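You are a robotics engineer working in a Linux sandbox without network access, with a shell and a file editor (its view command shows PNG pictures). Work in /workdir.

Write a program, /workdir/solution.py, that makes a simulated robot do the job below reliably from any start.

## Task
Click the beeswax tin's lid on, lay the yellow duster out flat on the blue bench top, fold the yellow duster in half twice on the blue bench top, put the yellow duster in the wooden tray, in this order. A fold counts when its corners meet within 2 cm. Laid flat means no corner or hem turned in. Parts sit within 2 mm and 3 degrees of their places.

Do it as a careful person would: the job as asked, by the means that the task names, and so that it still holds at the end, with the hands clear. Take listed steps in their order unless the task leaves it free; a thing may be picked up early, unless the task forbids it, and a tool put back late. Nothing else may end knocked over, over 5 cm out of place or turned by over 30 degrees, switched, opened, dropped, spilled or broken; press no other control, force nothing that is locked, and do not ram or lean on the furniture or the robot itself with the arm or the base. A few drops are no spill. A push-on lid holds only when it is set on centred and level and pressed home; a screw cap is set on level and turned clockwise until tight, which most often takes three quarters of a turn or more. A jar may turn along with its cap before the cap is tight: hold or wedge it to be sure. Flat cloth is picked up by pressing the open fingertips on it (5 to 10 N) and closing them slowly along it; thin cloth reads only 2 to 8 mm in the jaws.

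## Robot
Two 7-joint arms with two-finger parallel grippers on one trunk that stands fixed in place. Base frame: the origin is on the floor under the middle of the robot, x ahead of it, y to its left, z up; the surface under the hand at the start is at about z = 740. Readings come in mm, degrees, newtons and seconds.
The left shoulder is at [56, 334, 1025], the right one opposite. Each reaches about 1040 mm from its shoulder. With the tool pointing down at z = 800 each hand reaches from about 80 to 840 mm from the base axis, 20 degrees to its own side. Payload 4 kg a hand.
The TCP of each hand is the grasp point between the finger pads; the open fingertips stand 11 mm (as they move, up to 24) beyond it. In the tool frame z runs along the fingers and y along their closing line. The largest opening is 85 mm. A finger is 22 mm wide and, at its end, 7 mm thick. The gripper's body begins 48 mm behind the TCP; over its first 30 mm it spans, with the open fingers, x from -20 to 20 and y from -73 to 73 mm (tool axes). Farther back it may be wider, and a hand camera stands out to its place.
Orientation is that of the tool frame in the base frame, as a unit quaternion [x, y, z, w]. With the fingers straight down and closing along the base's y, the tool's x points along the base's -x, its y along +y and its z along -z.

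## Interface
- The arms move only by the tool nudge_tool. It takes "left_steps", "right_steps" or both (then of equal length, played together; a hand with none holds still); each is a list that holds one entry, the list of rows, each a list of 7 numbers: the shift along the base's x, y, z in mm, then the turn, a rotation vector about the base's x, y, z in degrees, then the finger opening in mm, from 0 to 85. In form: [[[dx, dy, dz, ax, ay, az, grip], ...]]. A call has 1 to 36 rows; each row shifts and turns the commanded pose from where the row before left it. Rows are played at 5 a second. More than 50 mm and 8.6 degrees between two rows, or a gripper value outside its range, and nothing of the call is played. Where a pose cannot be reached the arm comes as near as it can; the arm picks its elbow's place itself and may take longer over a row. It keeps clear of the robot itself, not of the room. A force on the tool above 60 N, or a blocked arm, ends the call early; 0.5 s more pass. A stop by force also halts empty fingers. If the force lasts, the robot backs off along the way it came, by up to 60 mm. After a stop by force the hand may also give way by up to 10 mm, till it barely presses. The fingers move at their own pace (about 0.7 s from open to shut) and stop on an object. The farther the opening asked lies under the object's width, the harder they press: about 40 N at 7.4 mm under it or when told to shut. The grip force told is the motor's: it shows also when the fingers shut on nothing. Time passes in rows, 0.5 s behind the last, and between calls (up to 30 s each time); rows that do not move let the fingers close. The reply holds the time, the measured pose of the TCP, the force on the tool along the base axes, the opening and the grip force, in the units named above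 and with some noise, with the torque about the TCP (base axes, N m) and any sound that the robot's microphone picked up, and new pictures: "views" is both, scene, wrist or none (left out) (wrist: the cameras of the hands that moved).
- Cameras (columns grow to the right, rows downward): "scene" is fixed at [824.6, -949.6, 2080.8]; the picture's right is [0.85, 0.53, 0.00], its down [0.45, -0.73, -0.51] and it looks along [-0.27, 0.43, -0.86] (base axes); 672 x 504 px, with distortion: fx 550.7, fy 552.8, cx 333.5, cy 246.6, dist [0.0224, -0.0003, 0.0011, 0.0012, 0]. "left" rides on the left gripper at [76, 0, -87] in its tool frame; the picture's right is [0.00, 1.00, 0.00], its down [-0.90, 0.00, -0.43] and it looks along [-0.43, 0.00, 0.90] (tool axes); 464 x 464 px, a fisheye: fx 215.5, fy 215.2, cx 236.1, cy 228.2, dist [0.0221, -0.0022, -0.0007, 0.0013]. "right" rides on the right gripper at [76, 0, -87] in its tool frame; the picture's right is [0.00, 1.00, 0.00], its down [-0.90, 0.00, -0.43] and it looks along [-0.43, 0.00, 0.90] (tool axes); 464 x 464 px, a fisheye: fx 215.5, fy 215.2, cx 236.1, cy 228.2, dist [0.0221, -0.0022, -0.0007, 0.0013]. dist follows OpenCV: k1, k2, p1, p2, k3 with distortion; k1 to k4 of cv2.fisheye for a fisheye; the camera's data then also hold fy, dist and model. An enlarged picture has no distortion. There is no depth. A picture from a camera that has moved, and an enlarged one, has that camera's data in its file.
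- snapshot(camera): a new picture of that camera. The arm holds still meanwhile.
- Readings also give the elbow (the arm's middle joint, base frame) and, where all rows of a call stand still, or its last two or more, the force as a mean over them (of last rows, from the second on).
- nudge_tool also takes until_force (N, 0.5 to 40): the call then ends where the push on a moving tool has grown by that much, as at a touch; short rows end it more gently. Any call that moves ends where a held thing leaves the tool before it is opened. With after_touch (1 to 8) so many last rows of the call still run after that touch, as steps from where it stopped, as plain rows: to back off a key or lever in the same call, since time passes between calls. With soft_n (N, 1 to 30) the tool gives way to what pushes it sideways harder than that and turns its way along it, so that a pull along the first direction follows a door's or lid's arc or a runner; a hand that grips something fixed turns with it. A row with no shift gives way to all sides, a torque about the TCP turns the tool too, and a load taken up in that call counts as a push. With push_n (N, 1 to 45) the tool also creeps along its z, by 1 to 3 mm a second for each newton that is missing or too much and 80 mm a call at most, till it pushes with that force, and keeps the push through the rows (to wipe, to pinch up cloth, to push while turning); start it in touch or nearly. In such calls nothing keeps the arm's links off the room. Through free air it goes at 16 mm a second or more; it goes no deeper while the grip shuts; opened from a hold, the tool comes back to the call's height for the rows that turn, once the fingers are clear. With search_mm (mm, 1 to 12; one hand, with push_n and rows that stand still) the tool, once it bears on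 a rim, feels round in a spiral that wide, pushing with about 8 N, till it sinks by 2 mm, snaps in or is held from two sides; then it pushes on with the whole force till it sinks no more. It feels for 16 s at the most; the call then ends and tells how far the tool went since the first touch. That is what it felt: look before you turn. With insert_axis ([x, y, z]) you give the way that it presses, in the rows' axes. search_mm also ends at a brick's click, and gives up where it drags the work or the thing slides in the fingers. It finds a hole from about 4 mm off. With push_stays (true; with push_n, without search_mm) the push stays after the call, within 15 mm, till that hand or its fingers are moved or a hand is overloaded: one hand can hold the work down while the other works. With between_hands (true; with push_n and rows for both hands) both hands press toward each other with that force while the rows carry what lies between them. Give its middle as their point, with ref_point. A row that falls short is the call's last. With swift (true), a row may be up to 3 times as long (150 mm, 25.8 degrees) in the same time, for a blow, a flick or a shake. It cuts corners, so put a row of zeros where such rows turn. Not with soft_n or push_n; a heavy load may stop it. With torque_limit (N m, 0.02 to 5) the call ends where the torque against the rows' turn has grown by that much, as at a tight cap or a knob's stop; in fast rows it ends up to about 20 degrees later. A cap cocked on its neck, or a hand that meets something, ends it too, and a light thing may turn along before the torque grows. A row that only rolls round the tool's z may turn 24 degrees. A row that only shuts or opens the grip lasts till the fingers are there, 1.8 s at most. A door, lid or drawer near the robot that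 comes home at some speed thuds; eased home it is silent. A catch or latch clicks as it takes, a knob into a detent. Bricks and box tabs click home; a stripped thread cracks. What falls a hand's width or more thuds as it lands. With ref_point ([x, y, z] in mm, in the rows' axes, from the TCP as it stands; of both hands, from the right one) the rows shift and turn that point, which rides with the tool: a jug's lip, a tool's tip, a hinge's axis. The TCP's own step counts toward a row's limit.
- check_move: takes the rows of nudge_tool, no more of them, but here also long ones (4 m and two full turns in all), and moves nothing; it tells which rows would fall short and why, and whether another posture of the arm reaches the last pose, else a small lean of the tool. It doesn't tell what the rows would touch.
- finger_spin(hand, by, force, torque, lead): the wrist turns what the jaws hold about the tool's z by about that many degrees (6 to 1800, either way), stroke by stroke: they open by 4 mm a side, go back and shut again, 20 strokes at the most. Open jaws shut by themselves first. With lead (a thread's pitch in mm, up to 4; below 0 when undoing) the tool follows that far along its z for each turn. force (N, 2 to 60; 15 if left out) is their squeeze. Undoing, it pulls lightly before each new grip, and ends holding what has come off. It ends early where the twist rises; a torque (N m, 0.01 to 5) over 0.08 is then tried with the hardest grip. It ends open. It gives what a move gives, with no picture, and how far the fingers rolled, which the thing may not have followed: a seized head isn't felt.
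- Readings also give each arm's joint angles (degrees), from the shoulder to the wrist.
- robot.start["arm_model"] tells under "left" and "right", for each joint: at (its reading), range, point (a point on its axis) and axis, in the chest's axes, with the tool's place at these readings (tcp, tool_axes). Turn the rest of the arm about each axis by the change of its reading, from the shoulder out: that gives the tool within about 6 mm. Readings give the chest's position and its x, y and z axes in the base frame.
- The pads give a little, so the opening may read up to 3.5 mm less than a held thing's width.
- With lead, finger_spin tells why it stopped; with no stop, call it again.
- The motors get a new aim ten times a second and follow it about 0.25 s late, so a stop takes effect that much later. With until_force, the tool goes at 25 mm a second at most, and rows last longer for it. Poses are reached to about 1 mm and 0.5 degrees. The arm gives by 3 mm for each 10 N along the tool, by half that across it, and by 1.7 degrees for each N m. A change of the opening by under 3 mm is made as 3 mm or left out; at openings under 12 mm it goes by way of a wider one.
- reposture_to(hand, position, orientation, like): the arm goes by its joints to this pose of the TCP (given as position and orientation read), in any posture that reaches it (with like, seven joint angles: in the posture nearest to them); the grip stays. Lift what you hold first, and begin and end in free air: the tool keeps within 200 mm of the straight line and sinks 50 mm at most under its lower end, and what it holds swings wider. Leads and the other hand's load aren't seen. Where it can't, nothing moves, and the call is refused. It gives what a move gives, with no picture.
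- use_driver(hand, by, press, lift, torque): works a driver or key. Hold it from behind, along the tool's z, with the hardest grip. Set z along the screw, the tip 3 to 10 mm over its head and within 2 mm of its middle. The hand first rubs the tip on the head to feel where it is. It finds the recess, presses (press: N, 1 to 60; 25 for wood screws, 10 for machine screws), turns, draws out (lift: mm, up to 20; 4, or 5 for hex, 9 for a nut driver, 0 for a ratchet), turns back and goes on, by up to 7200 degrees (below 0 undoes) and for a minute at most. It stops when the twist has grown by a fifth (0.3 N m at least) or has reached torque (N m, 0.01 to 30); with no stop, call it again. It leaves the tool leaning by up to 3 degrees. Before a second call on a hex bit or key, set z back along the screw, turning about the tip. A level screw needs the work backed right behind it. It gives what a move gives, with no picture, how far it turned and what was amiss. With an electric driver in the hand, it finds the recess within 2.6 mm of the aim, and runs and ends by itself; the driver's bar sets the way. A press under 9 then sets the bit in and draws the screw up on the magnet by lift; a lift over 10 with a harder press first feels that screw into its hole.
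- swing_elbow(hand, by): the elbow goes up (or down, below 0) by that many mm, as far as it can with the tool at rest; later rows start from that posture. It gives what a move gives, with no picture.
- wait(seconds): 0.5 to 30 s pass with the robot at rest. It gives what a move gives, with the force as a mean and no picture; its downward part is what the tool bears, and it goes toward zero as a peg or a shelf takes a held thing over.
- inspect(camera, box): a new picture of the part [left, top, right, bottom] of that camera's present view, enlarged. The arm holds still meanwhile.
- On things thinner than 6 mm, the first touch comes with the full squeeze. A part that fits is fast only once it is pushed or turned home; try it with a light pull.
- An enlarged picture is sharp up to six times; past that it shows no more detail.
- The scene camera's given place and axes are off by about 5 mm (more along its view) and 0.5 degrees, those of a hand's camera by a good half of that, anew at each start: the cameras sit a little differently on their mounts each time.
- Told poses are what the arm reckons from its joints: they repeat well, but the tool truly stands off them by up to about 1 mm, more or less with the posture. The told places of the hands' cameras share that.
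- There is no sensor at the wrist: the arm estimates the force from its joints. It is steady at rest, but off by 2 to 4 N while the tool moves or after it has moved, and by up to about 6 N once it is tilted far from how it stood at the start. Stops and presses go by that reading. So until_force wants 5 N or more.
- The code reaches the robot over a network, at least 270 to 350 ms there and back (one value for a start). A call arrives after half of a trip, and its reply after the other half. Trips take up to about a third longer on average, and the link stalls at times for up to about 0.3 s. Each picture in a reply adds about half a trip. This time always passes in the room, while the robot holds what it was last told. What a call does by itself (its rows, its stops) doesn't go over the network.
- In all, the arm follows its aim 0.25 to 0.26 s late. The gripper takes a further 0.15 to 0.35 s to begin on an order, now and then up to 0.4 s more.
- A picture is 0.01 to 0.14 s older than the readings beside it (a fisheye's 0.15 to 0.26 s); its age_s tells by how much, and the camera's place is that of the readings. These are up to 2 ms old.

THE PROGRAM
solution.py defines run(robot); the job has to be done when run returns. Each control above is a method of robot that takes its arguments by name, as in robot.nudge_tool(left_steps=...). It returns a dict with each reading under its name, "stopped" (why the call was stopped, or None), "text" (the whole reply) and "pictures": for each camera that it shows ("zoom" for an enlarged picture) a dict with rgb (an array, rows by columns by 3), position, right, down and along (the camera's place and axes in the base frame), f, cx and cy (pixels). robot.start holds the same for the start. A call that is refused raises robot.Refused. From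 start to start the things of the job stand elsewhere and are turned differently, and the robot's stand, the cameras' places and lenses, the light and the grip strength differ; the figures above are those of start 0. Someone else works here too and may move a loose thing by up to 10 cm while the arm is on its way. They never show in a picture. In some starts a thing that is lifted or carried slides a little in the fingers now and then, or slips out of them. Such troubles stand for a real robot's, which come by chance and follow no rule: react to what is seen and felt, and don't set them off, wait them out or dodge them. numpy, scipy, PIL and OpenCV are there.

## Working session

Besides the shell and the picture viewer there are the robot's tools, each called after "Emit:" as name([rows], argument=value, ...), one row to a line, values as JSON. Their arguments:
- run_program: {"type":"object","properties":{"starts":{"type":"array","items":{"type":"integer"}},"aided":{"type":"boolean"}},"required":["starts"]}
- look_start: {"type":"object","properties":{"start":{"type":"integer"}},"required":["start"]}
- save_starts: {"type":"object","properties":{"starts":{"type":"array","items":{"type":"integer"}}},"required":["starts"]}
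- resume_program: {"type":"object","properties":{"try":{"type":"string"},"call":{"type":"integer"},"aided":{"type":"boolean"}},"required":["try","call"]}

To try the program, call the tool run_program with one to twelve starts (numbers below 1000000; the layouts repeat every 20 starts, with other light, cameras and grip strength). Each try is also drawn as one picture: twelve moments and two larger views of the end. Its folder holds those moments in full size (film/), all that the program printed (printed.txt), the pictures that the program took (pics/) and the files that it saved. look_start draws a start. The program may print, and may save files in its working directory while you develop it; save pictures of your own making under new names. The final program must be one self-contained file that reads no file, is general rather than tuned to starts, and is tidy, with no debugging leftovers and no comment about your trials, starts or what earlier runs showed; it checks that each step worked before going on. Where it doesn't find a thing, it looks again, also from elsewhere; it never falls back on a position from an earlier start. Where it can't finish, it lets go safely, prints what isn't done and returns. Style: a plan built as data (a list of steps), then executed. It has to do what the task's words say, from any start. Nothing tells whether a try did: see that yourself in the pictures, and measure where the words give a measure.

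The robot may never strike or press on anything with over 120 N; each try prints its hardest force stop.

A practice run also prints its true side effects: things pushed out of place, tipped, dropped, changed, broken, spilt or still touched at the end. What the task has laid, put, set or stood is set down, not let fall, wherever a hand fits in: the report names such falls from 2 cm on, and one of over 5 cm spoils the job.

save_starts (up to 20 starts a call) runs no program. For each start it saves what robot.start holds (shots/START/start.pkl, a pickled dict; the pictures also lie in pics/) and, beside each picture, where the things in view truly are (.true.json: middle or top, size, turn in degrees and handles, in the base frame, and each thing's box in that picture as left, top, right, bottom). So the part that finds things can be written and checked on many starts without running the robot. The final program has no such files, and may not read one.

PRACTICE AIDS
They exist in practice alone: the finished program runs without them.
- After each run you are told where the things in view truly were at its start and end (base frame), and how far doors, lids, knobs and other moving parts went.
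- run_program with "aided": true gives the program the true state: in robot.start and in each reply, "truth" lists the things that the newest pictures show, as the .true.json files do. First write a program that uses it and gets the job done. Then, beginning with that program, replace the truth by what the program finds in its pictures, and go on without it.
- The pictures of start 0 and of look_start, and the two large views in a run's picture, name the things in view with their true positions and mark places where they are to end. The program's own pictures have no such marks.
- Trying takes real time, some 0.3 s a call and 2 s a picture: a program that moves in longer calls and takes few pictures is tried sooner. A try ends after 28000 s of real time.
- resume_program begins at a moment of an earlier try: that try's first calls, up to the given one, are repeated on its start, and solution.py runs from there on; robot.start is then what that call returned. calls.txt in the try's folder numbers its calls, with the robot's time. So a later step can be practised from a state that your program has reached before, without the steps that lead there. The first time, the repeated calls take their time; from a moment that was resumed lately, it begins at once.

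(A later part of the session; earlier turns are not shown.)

```bash
cd /workdir/dev; cat plan.py
```

```text
# ---------------------------------------------------------------- planning the duster's moves

class Bite(namedtuple("Bite", "point way opening lead slant", defaults=[50.0, 0.5, 0.0])):
    """A pinch whose jaws shut along `way` and meet at `point`. With a lead of 0 both fingers sweep alike;
    with 0.5 the hand goes along, so that the inner finger rests and only the outer one sweeps.
    Slanted fingers press with their corners, which takes the lower layers along."""

    def middle(self):
        return self.point - self.way * self.opening * self.lead

    def span(self, beyond=0.0, count=6):
        return self.middle() + np.outer(np.linspace(-1, 1, count), self.way * (self.opening / 2 + beyond))


class Carry:
    """One or two bites and the way that they go. On the way they turn by `turn`; two hands end
    side by side, with the jaws shutting along x: `width` apart, or else just as they began."""

    def __init__(self, bites, turn, width=None):
        self.bites, self.turn = bites, turn
        self.origin = np.mean([bite.point for bite in bites.values()], axis=0)
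        self.offsets = {hand: bite.point - self.origin for hand, bite in bites.items()}
        self.width = width
        self.turns = {hand: turn + ((90 - azimuth(bite.way) - turn) % 180 - 90) * (len(bites) > 1)
                      for hand, bite in bites.items()}
        self.poses = side_by_side({hand: level_poses(hand, above(bite.middle(), 4 - 0.0014 * bite.opening ** 2),
                                                     yaw_for(hand, bite.middle(), bite.way, self.turns[hand]), bite.slant)
                                   for hand, bite in bites.items()})
        self.route = []     # the hands' poses, one dict after the other
        self.goal = None    # where the duster's middle will be
        self.ahead = None   # the direction of the last drag
        self.over = False   # whether the pinched ridge is to tip over forward, instead of being smoothed out

    def way(self, hand, pose):
        """The direction of a hand's bite once the hand has turned to a pose."""
        return heading(azimuth(self.bites[hand].way) + pose.yaw - self.poses[hand].yaw)

    def places(self, middle, height, share):
        for hand, offset in self.offsets.items():
            first, reach, way = self.poses[hand], norm(offset), heading(azimuth(offset) + self.turn * share)
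            lean = norm(first.lean) * heading(azimuth(first.lean) + self.turn * share) * bool(reach or self.bites[hand].slant)
            if self.width:
                reach += (self.width / 2 - reach) * share
                lean = -splay(reach) * way
            centre = outward(hand, middle + way * reach)
            yaw = np.clip(first.yaw + self.turns[hand] * share, centre - 140, centre + 140)
            yield hand, above(middle + way * reach, height + 0.19 * norm(lean)), yaw, lean

    def go(self, middle, height, share=1.0, lean=(0.0, 0.0)):
        """Add a point to the route, with a share of the turn made."""
        self.route.append({hand: free_pose(hand, tip, yaw, aside + lean)
                           for hand, tip, yaw, aside in self.places(middle, height, share)})

    def rise(self, start, heights, origin=None):
        """Lift the cloth off the bench, and only then take it aside and turn it."""
        origin = self.origin if origin is None else origin
        for height, share in zip(heights, (0.0, 0.1, 0.55, 1.0)):
            self.go(origin + (start - origin) * share, height, share)

    def comb(self, bench, y, hanging):
        """Dip the hanging cloth behind the bench's front edge and pull it up over it,
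        which strokes its lower corners out straight."""
        for back, height in ((-32, hanging + 40), (-32, max(hanging - 100, 55)), (22, max(hanging - 110, 48))):
            self.go(np.array([bench.front + back, y]), height, lean=(-18.0, 0.0))

    def land(self, end, ahead, over, floor=0.0):
        """End the drag. A ridge that is to be smoothed out comes down backwards, so that its free end spreads."""
        self.ahead, self.over = ahead, over
        if over:
            self.go(end - ahead * 20, 32 + floor, lean=ahead * -18.0)
            self.go(end, LANDING + floor, lean=ahead * -22.0)
            return self
        last = side_by_side({hand: level_poses(hand, above(tip, floor), yaw) for hand, tip, yaw, _ in self.places(end, 0.0, 1.0)})
        if last is None:
            return None
        for along, height in ((10, 52), (-12, 10), (0, 4)):
            self.route.append({hand: pose.shifted(np.r_[ahead * along, height]) for hand, pose in last.items()})
        return self


def lay_places(bench, travel, length, width, lead, farthest=740.0):
    """End points for a drag along `travel`, each with the cost of the strip of bench that it covers."""
    ends = np.mgrid[330:800:10, -420:421:10].reshape(2, -1).T.astype(float)
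    back, side = (a.ravel() for a in np.meshgrid(np.linspace(-lead, length - lead, 13), np.linspace(-0.5, 0.5, 9)))
    way = heading(travel)
    spots = ends[:, None] - np.outer(back, way) + np.outer(side * width, across(way))
    x, y = spots[..., 0], abs(spots[..., 1] + 20)
    room = bench.room(spots)
    cramped = np.maximum(45 - room, 0) ** 2 + 4000 * (room < 6) + 2 * np.maximum(28 - bench.inside(spots), 0) ** 2
    remote = 0.01 * np.maximum(y - 170, 0) ** 2 + 0.1 * np.maximum(np.maximum(x - farthest, 350 - x), 0) ** 2
    return ends, (cramped + remote).mean(axis=1) + 0.25 * cramped.max(axis=1)


def hem_carry(bench, bites, width):
    """Both hands hang the duster up by one hem and drag it down flat, towards the robot or away; or None."""
    carry = Carry(bites, wrap(90 - azimuth(bites["left"].point - bites["right"].point)), width)
    if abs(carry.turn) > 110 or carry.poses is None:
        return None
    travel = 180 * (abs(wrap(azimuth(bites["left"].way + bites["right"].way) + carry.turn)) < 90)
    ends, costs = lay_places(bench, travel, DUSTER, DUSTER, 85)
    way, hanging = heading(travel), 290 + (DUSTER - 40 - width) * 0.35
    if travel == 0:
        end = ends[np.argmin(costs + 1e4 * (ends[:, 0] > min(690, bench.front + 455)))]
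        carry.rise(np.array([bench.front + 100, end[1]]), (60, 230, hanging + 60, hanging + 60))
        carry.comb(bench, end[1], 290)
    else:
        lengths = np.minimum(min(bench.front + BENCH_DEPTH - 40, 880) - ends[:, 0], 480)
        best = np.argmin(costs + 0.2 * (480 - lengths) + 1e4 * (lengths < 380))
        end = ends[best]
        carry.rise(end - way * lengths[best], (60, 230, hanging + 60, hanging + 45))
        carry.go(end - way * 285, 260)
    carry.go(end - way * 60, 65)
    carry.goal = end - way * 110
    return carry.land(end, way, False)


def hem_carries(duster, bench):
    """Ways to spread the duster from two bites on one hem, each with how promising it is."""
    for hem in duster.hems():
        along = np.r_[0, np.cumsum(norm(np.diff(hem.points, axis=0)))]
        choices = []
        for index in range(4, len(along) - 4):
            way = across(unit(hem.points[index + 4] - hem.points[index - 4]))
            bite = Bite(hem.points[index] + way * 57, way)
            if min(along[index], along[-1] - along[index]) > 19 and bench.clearance(bite.span(4)).min() > 15:
                at_corner = np.dot(hem.cornered, [along[index] < 40, along[-1] - along[index] < 40])
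                choices.append((along[index], 70 * at_corner - duster.doubt(bite), bite))
        pairs = [(b[0] - a[0] + a[1] + b[1], a, b) for a, b in itertools.combinations(choices, 2)
                 if min(b[0] - a[0], norm(a[2].point - b[2].point)) > 112 and a[2].way @ b[2].way > 0.4]
        if pairs:
            promise, first, second = max(pairs, key=lambda pair: pair[0])
            hidden = max(DUSTER - 6 - along[-1], 0) if all(hem.cornered) and along[-1] > 285 else 0
            for bites in ((first[2], second[2]), (second[2], first[2])):
                carry = hem_carry(bench, dict(zip(HANDS, bites)), second[0] - first[0] + hidden - 3)
                if carry:
                    yield promise - 0.2 * abs(carry.turn) + 15 * carry.ahead[0], carry


def tip_carry(bench, hand, bite, over):
    """One hand hangs the duster up by one point and draws it out long on the bench, or None."""
    options = []
    for travel in range(0, 360, 15):
        ends, costs = lay_places(bench, travel, 470, 220, 75)
        starts = ends - heading(travel) * 480
        far = norm(starts - SHOULDER[hand][:2])
        fits = ((far > 340) & (far < 850) & (norm(ends - SHOULDER[hand][:2]) < 740)
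                & (starts[:, 0] > max(bench.front, 300)) & (starts[:, 0] < bench.front + BENCH_DEPTH - 20))
        turn = wrap(travel + 180 * (not over) - azimuth(bite.way))
        costs = costs + 120 * heading(travel)[0] ** 2 + 2 * max(abs(turn) - 110, 0) + 1e4 * ~fits
        options.append((costs.min(), heading(travel), turn, ends[np.argmin(costs)]))
    _, way, turn, end = min(options, key=lambda option: option[0])
    carry = Carry({hand: bite}, turn)
    if carry.poses is None:
        return None
    carry.rise(end - way * 480, (80, 300, 450, 480))
    carry.go(end - way * 50, 60)
    carry.goal = end - way * 170
    return carry.land(end, way, over)


def tip_carries(duster, bench, avoid, over):
    """Ways to draw the duster out by a corner or by a point that sticks out, the most promising first."""
    tips = duster.tips()
    tips += [(point, heading(legs.mean()), True) for point, legs in duster.hem_corners
             if norm(duster.outline - point).min() > 12]
    choices = []
    for (point, inward, is_corner), swing in itertools.product(tips, (0, 40, -40, 80, -80)):
        way = heading(azimuth(inward) + swing)
        bite = Bite(point + inward * 36 + way * 25, way)
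        if bench.clearance(bite.span(4)).min() > 15:
            used = sum(norm(point - place) < 70 for place in avoid)
            choices.append((0.7 * norm(point - duster.centre) + 90 * is_corner - 0.5 * duster.doubt(bite)
                            - 110 * used - 0.7 * abs(swing), bite))
    for _, bite in sorted(choices, key=lambda choice: -choice[0]):
        for hand in sorted(HANDS, key=lambda hand: -SIDE[hand] * bite.point[1]):
            yield tip_carry(bench, hand, bite, over)


def middle_carries(duster, bench):
    """Ways to draw the duster out by its middle, for when no corner or tip will serve."""
    middle = duster.view.points[ndimage.maximum_position(duster.view.depth(duster.mask))]
    for hand in sorted(HANDS, key=lambda hand: -SIDE[hand] * middle[1]):
        yield tip_carry(bench, hand, Bite(middle, heading(outward(hand, middle) + 90), 50.0, 0.0), False)


def fold_carries(duster, bench, ends, at_fold, at_hem):
    """Ways to lay two opposite edges on each other: the hands pinch the line between them near its ends,
    hang both halves from it and draw them down one on the other."""
    way = unit(ends[0].inward - ends[1].inward)
    first, last = duster.chord((ends[0].middle + ends[1].middle) / 2, across(way))
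    bites = []
    for end, inward in ((first, across(way)), (last, -across(way))):
        inset, slant = at_hem if duster.hemmed[norm(duster.outline - end) < 40].mean() > 0.5 else at_fold
        bites.append(Bite(end + inward * inset, way, 78.0, 0.0, slant))
    for left, right in sorted((bites, bites[::-1]), key=lambda pair: (pair[1].point - pair[0].point) @ [-0.3, 1.0]):
        carry = Carry({"left": left, "right": right}, wrap(90 - azimuth(left.point - right.point)))
        if abs(carry.turn) < 125 and carry.poses:
            yield fold_route(bench, carry, norm(last - first))


def fold_route(bench, carry, width):
    ends, costs = lay_places(bench, 0, DUSTER / 2 + 40, width, 55, 600.0)
    lanes = np.linspace(ends * [0, 1] + [bench.front + 20, 0], ends, 6)
    blocked = sum(np.maximum(25 - bench.room(lanes + [0, side * width]), 0).sum(axis=0) for side in (-0.5, -0.4, 0.4, 0.5))
    end = ends[np.argmin(costs + blocked + 0.02 * norm(ends - [500, -60]))]
    carry.rise(np.array([bench.front + 80, end[1]]), (100, 175, 180, 180))
    carry.comb(bench, end[1], 135)
    carry.goal = end - [50, 0]
    return carry.land(end, heading(0), True)


def first_folds(duster, bench):
    edges = duster.edges()
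    for ends in sorted((edges[0::2], edges[1::2]), key=lambda ends: -abs(ends[0].inward[0])):
        yield from fold_carries(duster, bench, ends, (24, 0), (24, 0))


def second_folds(duster, bench):
    edges = duster.edges()
    ends = min(edges[0::2], edges[1::2], key=lambda ends: ends[0].length + ends[1].length)
    for slant in (30, 0):
        yield from fold_carries(duster, bench, ends, (27, 0), (40, slant))


def single_folds(duster, bench, slant):
    edges = duster.edges()
    ends = min(edges[0::2], edges[1::2], key=lambda ends: ends[0].length + ends[1].length)
    way = unit(ends[0].inward - ends[1].inward)
    first, last = duster.chord((ends[0].middle + ends[1].middle) / 2, across(way))
    point = (first + last) / 2
    for hand in sorted(HANDS, key=lambda hand: -SIDE[hand] * point[1]):
        for turn in sorted((wrap(-azimuth(way)), wrap(180 - azimuth(way))), key=abs):
            carry = Carry({hand: Bite(point, way, 78.0, 0.0, slant)}, turn)
            if carry.poses:
                carry = Carry({hand: Bite(point + 10 * unit(carry.poses[hand].lean), way, 78.0, 0.0, slant)}, turn)
            if carry.poses:
                yield fold_route(bench, carry, norm(last - first))


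def tray_carries(duster, tray):
    """The right hand ploughs up the last fold, with all four layers in it, and draws the duster in over the tray's rim."""
    fold = min(duster.edges(), key=lambda edge: edge.hemmed + edge.inward[0])
    first, last = duster.chord(fold.middle, fold.inward)
    bite, free = Bite(first + fold.inward * 74, fold.inward, 80.0), norm(last - first) - 74
    for way in (heading(tray.yaw - 90), heading(tray.yaw)):
        carry = Carry({"right": bite}, wrap(azimuth(way) - azimuth(-fold.inward)))
        if carry.poses:
            rim = tray.centre - way * TRAY / 2
            carry.go(bite.point, 40, 0.0)
            carry.rise(rim - way * 45, (free + 40, free + 60, free + 60, free + 60), bite.point + fold.inward * 30)
            for along, height in ((-45, free + 14), (20, free + 8), (60, 65)):
                carry.go(rim + way * along, height)
            carry.goal = tray.centre
            yield carry.land(tray.centre + way * (free - 72), way, True, TRAY_FLOOR)
```

```bash
cd /workdir/dev; cat job.py
```

```text
# ---------------------------------------------------------------- the robot at its bench

class Station(Arms):
    """The arms with their cameras, and what these have seen of the bench."""

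    def __init__(self, robot):
        super().__init__(robot)
        self.bench = None
        self.camera_error = {}

    def corrected(self, hand, picture):
        error = self.pose(hand).rotation().apply(self.camera_error.get(hand, np.zeros(3)))
        return dict(picture, position=picture["position"] - error)

    def snapshot(self, hand):
        return self.corrected(hand, self.call("snapshot", camera=hand)["pictures"][hand])

    def enlarge(self, hand, picture, points):
        pixels = project(picture, points)
        middle, half = (pixels.max(axis=0) + pixels.min(axis=0)) / 2, np.ptp(pixels, axis=0).max() / 2 + 2
        box = np.clip([*(middle - half), *(middle + half)], 0, len(picture["rgb"]) - 1)
        return self.corrected(hand, self.call("inspect", camera=hand, box=[int(edge) for edge in box])["pictures"]["zoom"])

    def view_from(self, hand, pose):
        """A picture from a pose, with the other hand out of the way."""
        self.move({hand: [pose], other(hand): [parked(other(hand))]}, 300, 16)
        return self.snapshot(hand)

    def overview(self, hand, place):
        self.opening[hand] = 85.0
        picture = self.view_from(hand, look_pose(hand, place, 300.0))
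        self.bench.update(picture)
        return picture

    def survey(self, _):
        """Bring both arms to a posture with room for the wrists, and map the bench."""
        for hand, y in (("left", 380.0), ("right", -300.0)):
            pose = Pose(np.array([350.0, y, 1010.0]), 0.0, np.zeros(2))
            self.call("reposture_to", hand=hand, position=pose.tcp().tolist(),
                      orientation=pose.rotation().as_quat().tolist(), like=[0, 10, 0, 100, 0, 70, 0])
        self.bench = Bench([self.snapshot(hand) for hand in HANDS])
        self.overview("right", self.bench.spot(280, 0))

    def calibrate(self, hand, place, height, locate):
        """Find how a camera sits on its mount: its error turns with the hand, while a thing stays put."""
        if hand in self.camera_error:
            return
        axes, places = [], []
        for turn in (85, 0, -85):
            places.append(locate(self.view_from(hand, look_pose(hand, place, height, [turn]))))
            axes.append(np.c_[np.eye(2), self.pose(hand).rotation().as_matrix()[:2, :2]])
        solution = np.linalg.lstsq(np.vstack(axes), np.ravel(places), rcond=None)[0]
        if abs(np.vstack(axes) @ solution - np.ravel(places)).max() > 1.5:
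            raise Setback("something moved while the camera was being checked")
        self.camera_error[hand] = np.r_[solution[2:], 0.0]

    def make_safe(self):
        """Set down whatever is held, on the bench, and lift the open hands."""
        holding = [hand for hand in HANDS if self.opening[hand] < self.gap(hand) - 1.5]
        if holding and max(self.height(hand) for hand in holding) > 20:
            now = {hand: self.pose(hand) for hand in holding}
            middle = np.mean([pose.tip[:2] for pose in now.values()], axis=0)
            spots = middle + np.mgrid[-400:401:20, -400:401:20].reshape(2, -1).T
            spot = min(spots, key=lambda spot: norm(spot - middle) + 20 * sum(
                max(70 - self.bench.clearance(pose.tip[:2] + spot - middle), 0) for pose in now.values()))
            now = {hand: pose.shifted(np.r_[spot - middle, max(BENCH + 45 - pose.tip[2], 0)]) for hand, pose in now.items()}
            self.play(self.rows({hand: [pose] for hand, pose in now.items()}, 120.0, 8.0))
            self.lower({hand: free_pose(hand, above(pose.tip, 0), pose.yaw) for hand, pose in now.items()})
        for hand in holding:
            self.stay([hand], 1, min(self.gap(hand) + 25, 85.0))
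        low = [hand for hand in HANDS if self.height(hand) < 120]
        if low:
            self.lift(low, 110)


class Tin:
    """The beeswax tin and its lid; the left hand's work."""

    HAND = "left"

    def __init__(self, station):
        self.station = station
        self.shut = False

    def look(self):
        """The places of the tin and the lid, unless the tin is shut."""
        station, found = self.station, {}
        for back, aside in ((140, 330), (200, 160), (140, 470), (330, 330), (200, -100)):
            if self.shut or len(found) == 2:
                return found
            spot = station.bench.spot(back, aside)
            for disc in find_discs(station.overview(self.HAND, spot), station.bench, spot, (LID + TIN) / 2, 420.0):
                found.setdefault("lid" if disc.lettered else "tin", disc.place)
        return found

    def middle(self, picture, near, height):
        box = [above(near + heading(angle) * 38, height) for angle in range(0, 360, 45)]
        return disc_middle(self.station.enlarge(self.HAND, picture, np.array(box)), near, height)

    def pick_out(self, picture, near, height, lettered):
        for disc in find_discs(picture, self.station.bench, near, height, 160.0):
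            if disc.lettered == lettered:
                return disc.place
        raise Setback("the tin or its lid is not where it was seen")

    def sight(self, place, height, lettered):
        """The exact middle of the lid or the tin, seen from close above, and the picture."""
        for _ in range(4):
            picture = self.station.view_from(self.HAND, look_pose(self.HAND, place, height + 15))
            place, aimed = self.pick_out(picture, place, height, lettered), place
            if norm(place - aimed) < 5:
                return self.middle(picture, place, height), picture
        raise Setback("the tin or its lid does not stay put")

    def upright(self, place, height):
        return Pose(above(place, height), self.station.pose(self.HAND).yaw, np.zeros(2))

    def seat(self, picture):
        """Where the lid seems to sit in the jaws, in the hand's own axes."""
        pose = self.station.pose(self.HAND)
        offset = self.middle(picture, pose.tip[:2], pose.tip[2] - BENCH + LID + 1) - pose.tip[:2]
        return pose.rotation().inv().apply(np.r_[offset, 0.0])

    def take_lid(self, place, top):
        station, hand = self.station, self.HAND
        station.opening[hand] = 78.0
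        station.move({hand: [self.upright(place, top + 15)]})
        station.lower({hand: self.upright(place, top - LID - 1)})
        if station.height(hand) > top - LID + 1:
            raise Setback("the fingers met something on their way to the lid")
        station.stay([hand], 2, 50.0)
        if not 55 < station.gap(hand) < 64:
            raise Setback("the jaws missed the lid")

    def set_lid(self, place):
        station, hand = self.station, self.HAND
        station.sounds = ""
        station.move({hand: [self.upright(place, TIN + 14)]})
        station.move({hand: [self.upright(place, TIN + 7)]}, 60)
        station.lower({hand: self.upright(place, TIN - 14)}, 6.0)
        station.stay([hand], 8, push_n=20)
        station.stay([hand], 1, 74.0)
        station.lift([hand], 35)

    def press_home(self, place):
        """Press the lid's middle with the shut fingertips; returns how high its top then is."""
        station, hand = self.station, self.HAND
        station.opening[hand] = 0.0
        station.move({hand: [self.upright(station.pose(hand).tip, 52), self.upright(place, 52)]}, 60)
        station.lower({hand: self.upright(place, SHUT_TIN - 5)}, 6.0)
        station.stay([hand], 10, push_n=36)
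        top = station.height(hand)
        station.lift([hand], 35)
        station.opening[hand] = 85.0
        return top

    def close(self, found):
        station, hand = self.station, self.HAND
        if "lid" not in found:
            raise Setback("the lid is nowhere to be seen")
        if "tin" in found:
            station.calibrate(hand, found["lid"], 120.0, lambda picture: self.middle(
                picture, self.pick_out(picture, found["lid"], LID, True), LID))
            self.take_lid(self.sight(found["lid"], LID, True)[0], LID)
            seat = self.seat(station.snapshot(hand))
            station.lift([hand], 40)
            tin, picture = self.sight(found["tin"], TIN, False)
            if norm(self.seat(picture) - seat) > 4 or station.gap(hand) < 55:
                raise Setback("the lid slid in the jaws")
            self.set_lid(tin)
            found["lid"] = tin
        lid = self.sight(found["lid"], SHUT_TIN + 4, True)[0]
        top = self.press_home(lid)
        if -2 < top - SHUT_TIN < (1.8 if "snap" in station.sounds else 0.9):
            self.shut, station.bench.tin = True, lid
        elif top > SHUT_TIN:
            self.take_lid(self.sight(lid, top, True)[0], top)
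            station.lift([hand], 15)
            raise Setback("the lid did not go home")


class Laundry:
    """The duster, from its heap to the tray."""

    def __init__(self, station):
        self.station = station
        self.place = None       # where the duster was last seen or laid
        self.seen = None        # how it looked, as long as it has not been touched since
        self.tray = None
        self.used = []          # places where it has just been held
        self.shares = []        # how open it was before each move towards flat
        self.chance = np.random.default_rng(0)

    # -------- looking

    def search(self):
        bench = self.station.bench
        spots = [bench.spot(back, aside) for back, aside in ((150, 0), (330, 0), (200, -330), (200, 330))]
        for spot in spots if self.place is None else [self.place] + spots:
            hand = "left" if spot[1] > -240 else "right"
            picture = self.station.overview(hand, spot)
            with contextlib.suppress(Setback):
                return hand, spot, picture, Duster(TopView([picture], spot - 450, spot + 450, 2.0), bench)
        raise Setback("the duster is nowhere to be seen")

    def look(self):
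        """The duster as it lies now, seen from straight above."""
        station = self.station
        if self.seen is not None:
            return self.seen
        for _ in range(3):
            hand, spot, picture, rough = self.search()
            self.place = (rough.outline.min(axis=0) + rough.outline.max(axis=0)) / 2
            if norm(self.place - spot) < 80:
                break
        count = 1 if np.ptp(rough.outline, axis=0).max() < 260 else 4
        spots = rough.view.points[rough.view.grown(rough.mask, 16)]
        sector = (np.degrees(np.arctan2(*(spots - self.place).T[::-1])) - station.pose(hand).yaw) % 360 * count // 360
        pictures = [station.enlarge(hand, picture, np.c_[part, np.full(len(part), BENCH)])
                    for part in (spots[sector == index] for index in range(count)) if len(part) > 50]
        self.seen = Duster(TopView([picture] + pictures, spots.min(axis=0) - 35, spots.max(axis=0) + 35), station.bench)
        return self.seen

    def has_moved(self, duster, hand):
        """Whether a hand that hovers over the duster sees it lie otherwise than it was seen."""
        before = duster.view
        now = TopView([self.station.snapshot(hand)], before.low, before.points[-1, -1] + before.step / 2, before.step)
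        near = now.seen & (norm(now.points - now.eye[:2]) < 170)
        gone = now.blue & before.grown(duster.mask, -12)
        come = now.yellow & before.blue & ~before.grown(duster.mask, 30)
        return (near & (gone | come)).sum() * now.step ** 2 > 500

    def find_tray(self):
        station = self.station
        self.seen = None
        spots = [station.bench.spot(back, aside) for back, aside in ((150, -390), (250, -300), (150, -480))]
        for spot in spots if self.tray is None else [self.tray.centre] + spots:
            tray = find_tray(station.overview("right", spot), spot)
            if tray.match > 0.55:
                self.tray = tray
                return tray
        raise Setback("the tray is nowhere to be seen")

    def look_in_tray(self):
        """None if the folded duster lies in the tray; otherwise the duster as it lies."""
        if self.tray is not None and self.seen is None:
            picture = self.station.overview("right", self.tray.centre)
            tray = find_tray(picture, self.tray.centre)
            view = TopView([picture], tray.centre - 250, tray.centre + 250, 2.0, 15.0)
            cloth = view.points[largest(view.grown(view.grown(view.yellow, -6), 6))] - tray.centre
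            if tray.match > 0.45 and 0.18 < len(cloth) * view.step ** 2 / DUSTER ** 2 < 0.36:
                if max(abs(cloth @ heading(tray.yaw + turn)).max() for turn in (0, 90)) < TRAY / 2 - 3:
                    return None
        return self.look()

    # -------- handling

    def first_possible(self, carries):
        for carry in itertools.islice(filter(None, carries), 14):
            route = [{hand: pose.shifted(UP * 90) for hand, pose in carry.poses.items()}, carry.poses, *carry.route]
            if self.station.can_move({hand: [poses.get(hand, parked(hand)) for poses in route] for hand in HANDS}):
                return carry
        raise Setback("the hands cannot get at the duster")

    def press_on(self, carry, duster=None):
        """Bring the open fingertips down on the duster; if it is given, make sure that it still lies as seen."""
        station, poses = self.station, carry.poses
        station.opening.update({hand: bite.opening for hand, bite in carry.bites.items()})
        paths = {hand: [poses[hand].shifted(UP * by) if hand in poses else parked(hand) for by in (90, 36)] for hand in HANDS}
        self.seen = None
        station.move(paths, [300, 200], 16)
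        if duster is not None and any(self.has_moved(duster, hand) for hand in poses):
            raise Setback("the duster has been moved")
        station.lower(poses, 10.0)
        station.stay(poses, 5, push_n=PRESS)
        if max(station.height(hand) for hand in poses) > 20:
            raise Setback("something hard lies under the fingers")

    def pinch(self, carry, duster=None, thickest=26.0):
        """Press the open fingertips on the cloth and close them along it."""
        station, bites = self.station, carry.bites
        self.press_on(carry, duster)
        station.opening.update(dict.fromkeys(bites, 0.0))
        station.play({hand: [[*(bite.way * bite.opening * bite.lead * share), 0.1 * sway, 0, 0, 0, 0]
                             for share, sway in ((0.35, 1), (0.35, -1), (0.2, 1), (0.08, -1), (0.02, 1), (0, -1))]
                      for hand, bite in bites.items()}, push_n=PRESS)
        if max(station.gap(hand) for hand in bites) > 20:
            station.stay(bites, 4, push_n=PRESS)
        for rise in (3.0, 0.0):
            weak = [hand for hand in bites if station.squeeze(hand) < 10]
            if weak:
                station.opening.update({hand: max(station.gap(hand) + 0.5, 4.0) for hand in weak})
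                station.stay(weak)
                station.opening.update(dict.fromkeys(weak, 0.0))
                station.play({hand: [[0, 0, by, 0, 0, 0, 0] for by in (rise, 0, 0, 0)] for hand in weak})
        if not all(1.0 < station.gap(hand) < thickest for hand in bites):
            self.smooth_out(carry, 0.0)
            raise Setback("the pinch did not take the cloth well")

    def follow(self, route):
        """Carry cloth along a route. If a hand loses its hold, the rest is set down without leaving the bench."""
        station, lead = self.station, next(iter(route[0]))
        for _ in range(5):
            corners = [station.pose(lead).tip] + [poses[lead].tip for poses in route]
            reply = station.play(station.rows({hand: [poses[hand] for poses in route] for hand in route[0]}, 180.0, 12.0))
            if "left the tool" not in (reply["stopped"] or ""):
                break
            here = station.pose(lead).tip
            route = route[np.argmin([norm(here - a) + norm(here - b) - norm(a - b) for a, b in zip(corners, corners[1:])]):]
            if min(station.gap(hand) for hand in route[0]) < 1.0:
                route = [poses for poses in route[:-1] if poses[lead].tip[0] > station.bench.front + 40] + route[-1:]
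        if reply["stopped"]:
            raise Setback(reply["stopped"])

    def smooth_out(self, carry, draw):
        """Open the fingers along the bench and draw them on a little, which smooths the pinched ridge out."""
        station, bites = self.station, carry.bites
        station.stay(bites, 3, push_n=5)
        station.opening.update({hand: bite.opening for hand, bite in bites.items()})
        now = {hand: station.pose(hand) for hand in bites}
        middle = np.mean([pose.tip[:2] for pose in now.values()], axis=0)
        shifts = {hand: unit(pose.tip[:2] - middle) * draw / 6 - carry.way(hand, pose) * (bites[hand].opening * bites[hand].lead + draw)
                  for hand, pose in now.items()}
        station.play({hand: [[*(shift * share), 0.1 * sway, 0, 0, 0, bites[hand].opening]
                             for share, sway in ((0.25, 1), (0.2, -1), (0.15, 1), (0.15, -1), (0.15, 1), (0.1, -1))]
                      for hand, shift in shifts.items()}, push_n=5)
        station.lift(bites)

    def tip_over(self, carry):
        """Open the leaning fingers and draw them off forward, so that the ridge between them lies down."""
        station = self.station
        station.opening.update({hand: station.gap(hand) + 20 for hand in carry.bites})
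        station.stay(carry.bites)
        station.move({hand: [station.pose(hand).shifted(np.r_[carry.ahead * 34, 10])] for hand in carry.bites}, 80)
        station.lift(carry.bites)

    # -------- the steps

    def spread(self, duster):
        """One move towards a flat duster. The longer it has not opened further, the more the choice is varied."""
        bench = self.station.bench
        self.shares.append(duster.area / DUSTER ** 2)
        gains = np.diff(np.maximum.accumulate(self.shares), prepend=0) > 0.03
        stale = len(gains) - 1 - np.flatnonzero(gains)[-1]
        hems = sorted(((promise + 12 * stale * self.chance.normal(), carry) for promise, carry in hem_carries(duster, bench)),
                      key=lambda entry: -entry[0])
        hems = [carry for promise, carry in hems if promise > 110 + 20 * stale * (self.shares[-1] < 0.75)]
        hidden = self.shares[-1] > 0.4 and duster.inner_hem.sum() < 250
        tips = itertools.islice(filter(None, tip_carries(duster, bench, self.used, hidden)), 6)
        carry = self.first_possible(itertools.chain(hems[:5], tips, middle_carries(duster, bench)))
        self.used += [bite.point for bite in carry.bites.values()]
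        self.pinch(carry)
        self.place, self.used = carry.goal, [pose.tip[:2] for pose in carry.route[-1].values()]
        self.follow(carry.route)
        if carry.over:
            self.tip_over(carry)
        else:
            self.smooth_out(carry, 28.0)

    def fold(self, duster, carries, thickest):
        self.shares.clear()
        carry = self.first_possible(carries(duster, self.station.bench))
        self.pinch(carry, duster, thickest)
        self.place = carry.goal
        self.follow(carry.route)
        self.tip_over(carry)

    def put_away(self, duster):
        tray = self.find_tray()
        carry = self.first_possible(tray_carries(duster, tray))
        self.pinch(carry, duster)
        self.follow(carry.route[:5])
        now = find_tray(self.station.snapshot("right"), tray.centre)
        if now.match > 0.35 and norm(now.centre - tray.centre) > 15:
            self.tray, carry = now, next(tray_carries(duster, now), carry)
        self.place = carry.goal
        self.follow(carry.route[4:])
        self.tip_over(carry)


# ---------------------------------------------------------------- the plan

Step = namedtuple("Step", "goal look done ready act tries")


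def make_plan(station):
    """Each step looks; if it is done the next follows, if it cannot begin the one before is taken up again."""
    tin, laundry = Tin(station), Laundry(station)

    def always(_):
        return True

    return [
        Step("find the bench", lambda: station.bench, bool, always, station.survey, 3),
        Step("click the tin's lid on", tin.look, lambda _: tin.shut, always, tin.close, 8),
        Step("lay the duster out flat", laundry.look, Duster.lies_flat, always, laundry.spread, 30),
        Step("fold the duster in half", laundry.look, Duster.folded_once, Duster.lies_flat,
             lambda duster: laundry.fold(duster, first_folds, 8.0), 8),
        Step("fold the duster in half again", laundry.look, Duster.folded_twice, Duster.folded_once,
             lambda duster: laundry.fold(duster, second_folds, 16.0), 8),
        Step("put the duster in the tray", laundry.look_in_tray, lambda duster: duster is None, Duster.folded_twice,
             laundry.put_away, 6),
    ]


def run(robot):
    station = Station(robot)
    plan = make_plan(station)
    tries = [0] * len(plan)
    index = 0
    while index < len(plan):
        step = plan[index]
        try:
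            sight = step.look()
            if step.done(sight):
                index += 1
            elif not step.ready(sight):
                index -= 1
            elif tries[index] >= step.tries:
                break
            else:
                step.act(sight)
                tries[index] += 1
        except (Setback, robot.Refused) as trouble:
            print(f"{step.goal}: {trouble}")
            tries[index] += 1
            with contextlib.suppress(Setback, robot.Refused):
                station.make_safe()
            if tries[index] > step.tries:
                break
    with contextlib.suppress(Setback, robot.Refused):
        station.move({hand: [parked(hand)] for hand in HANDS})
    print("Not done: " + "; ".join(step.goal for step in plan[index:]) if plan[index:] else "Done.")
```

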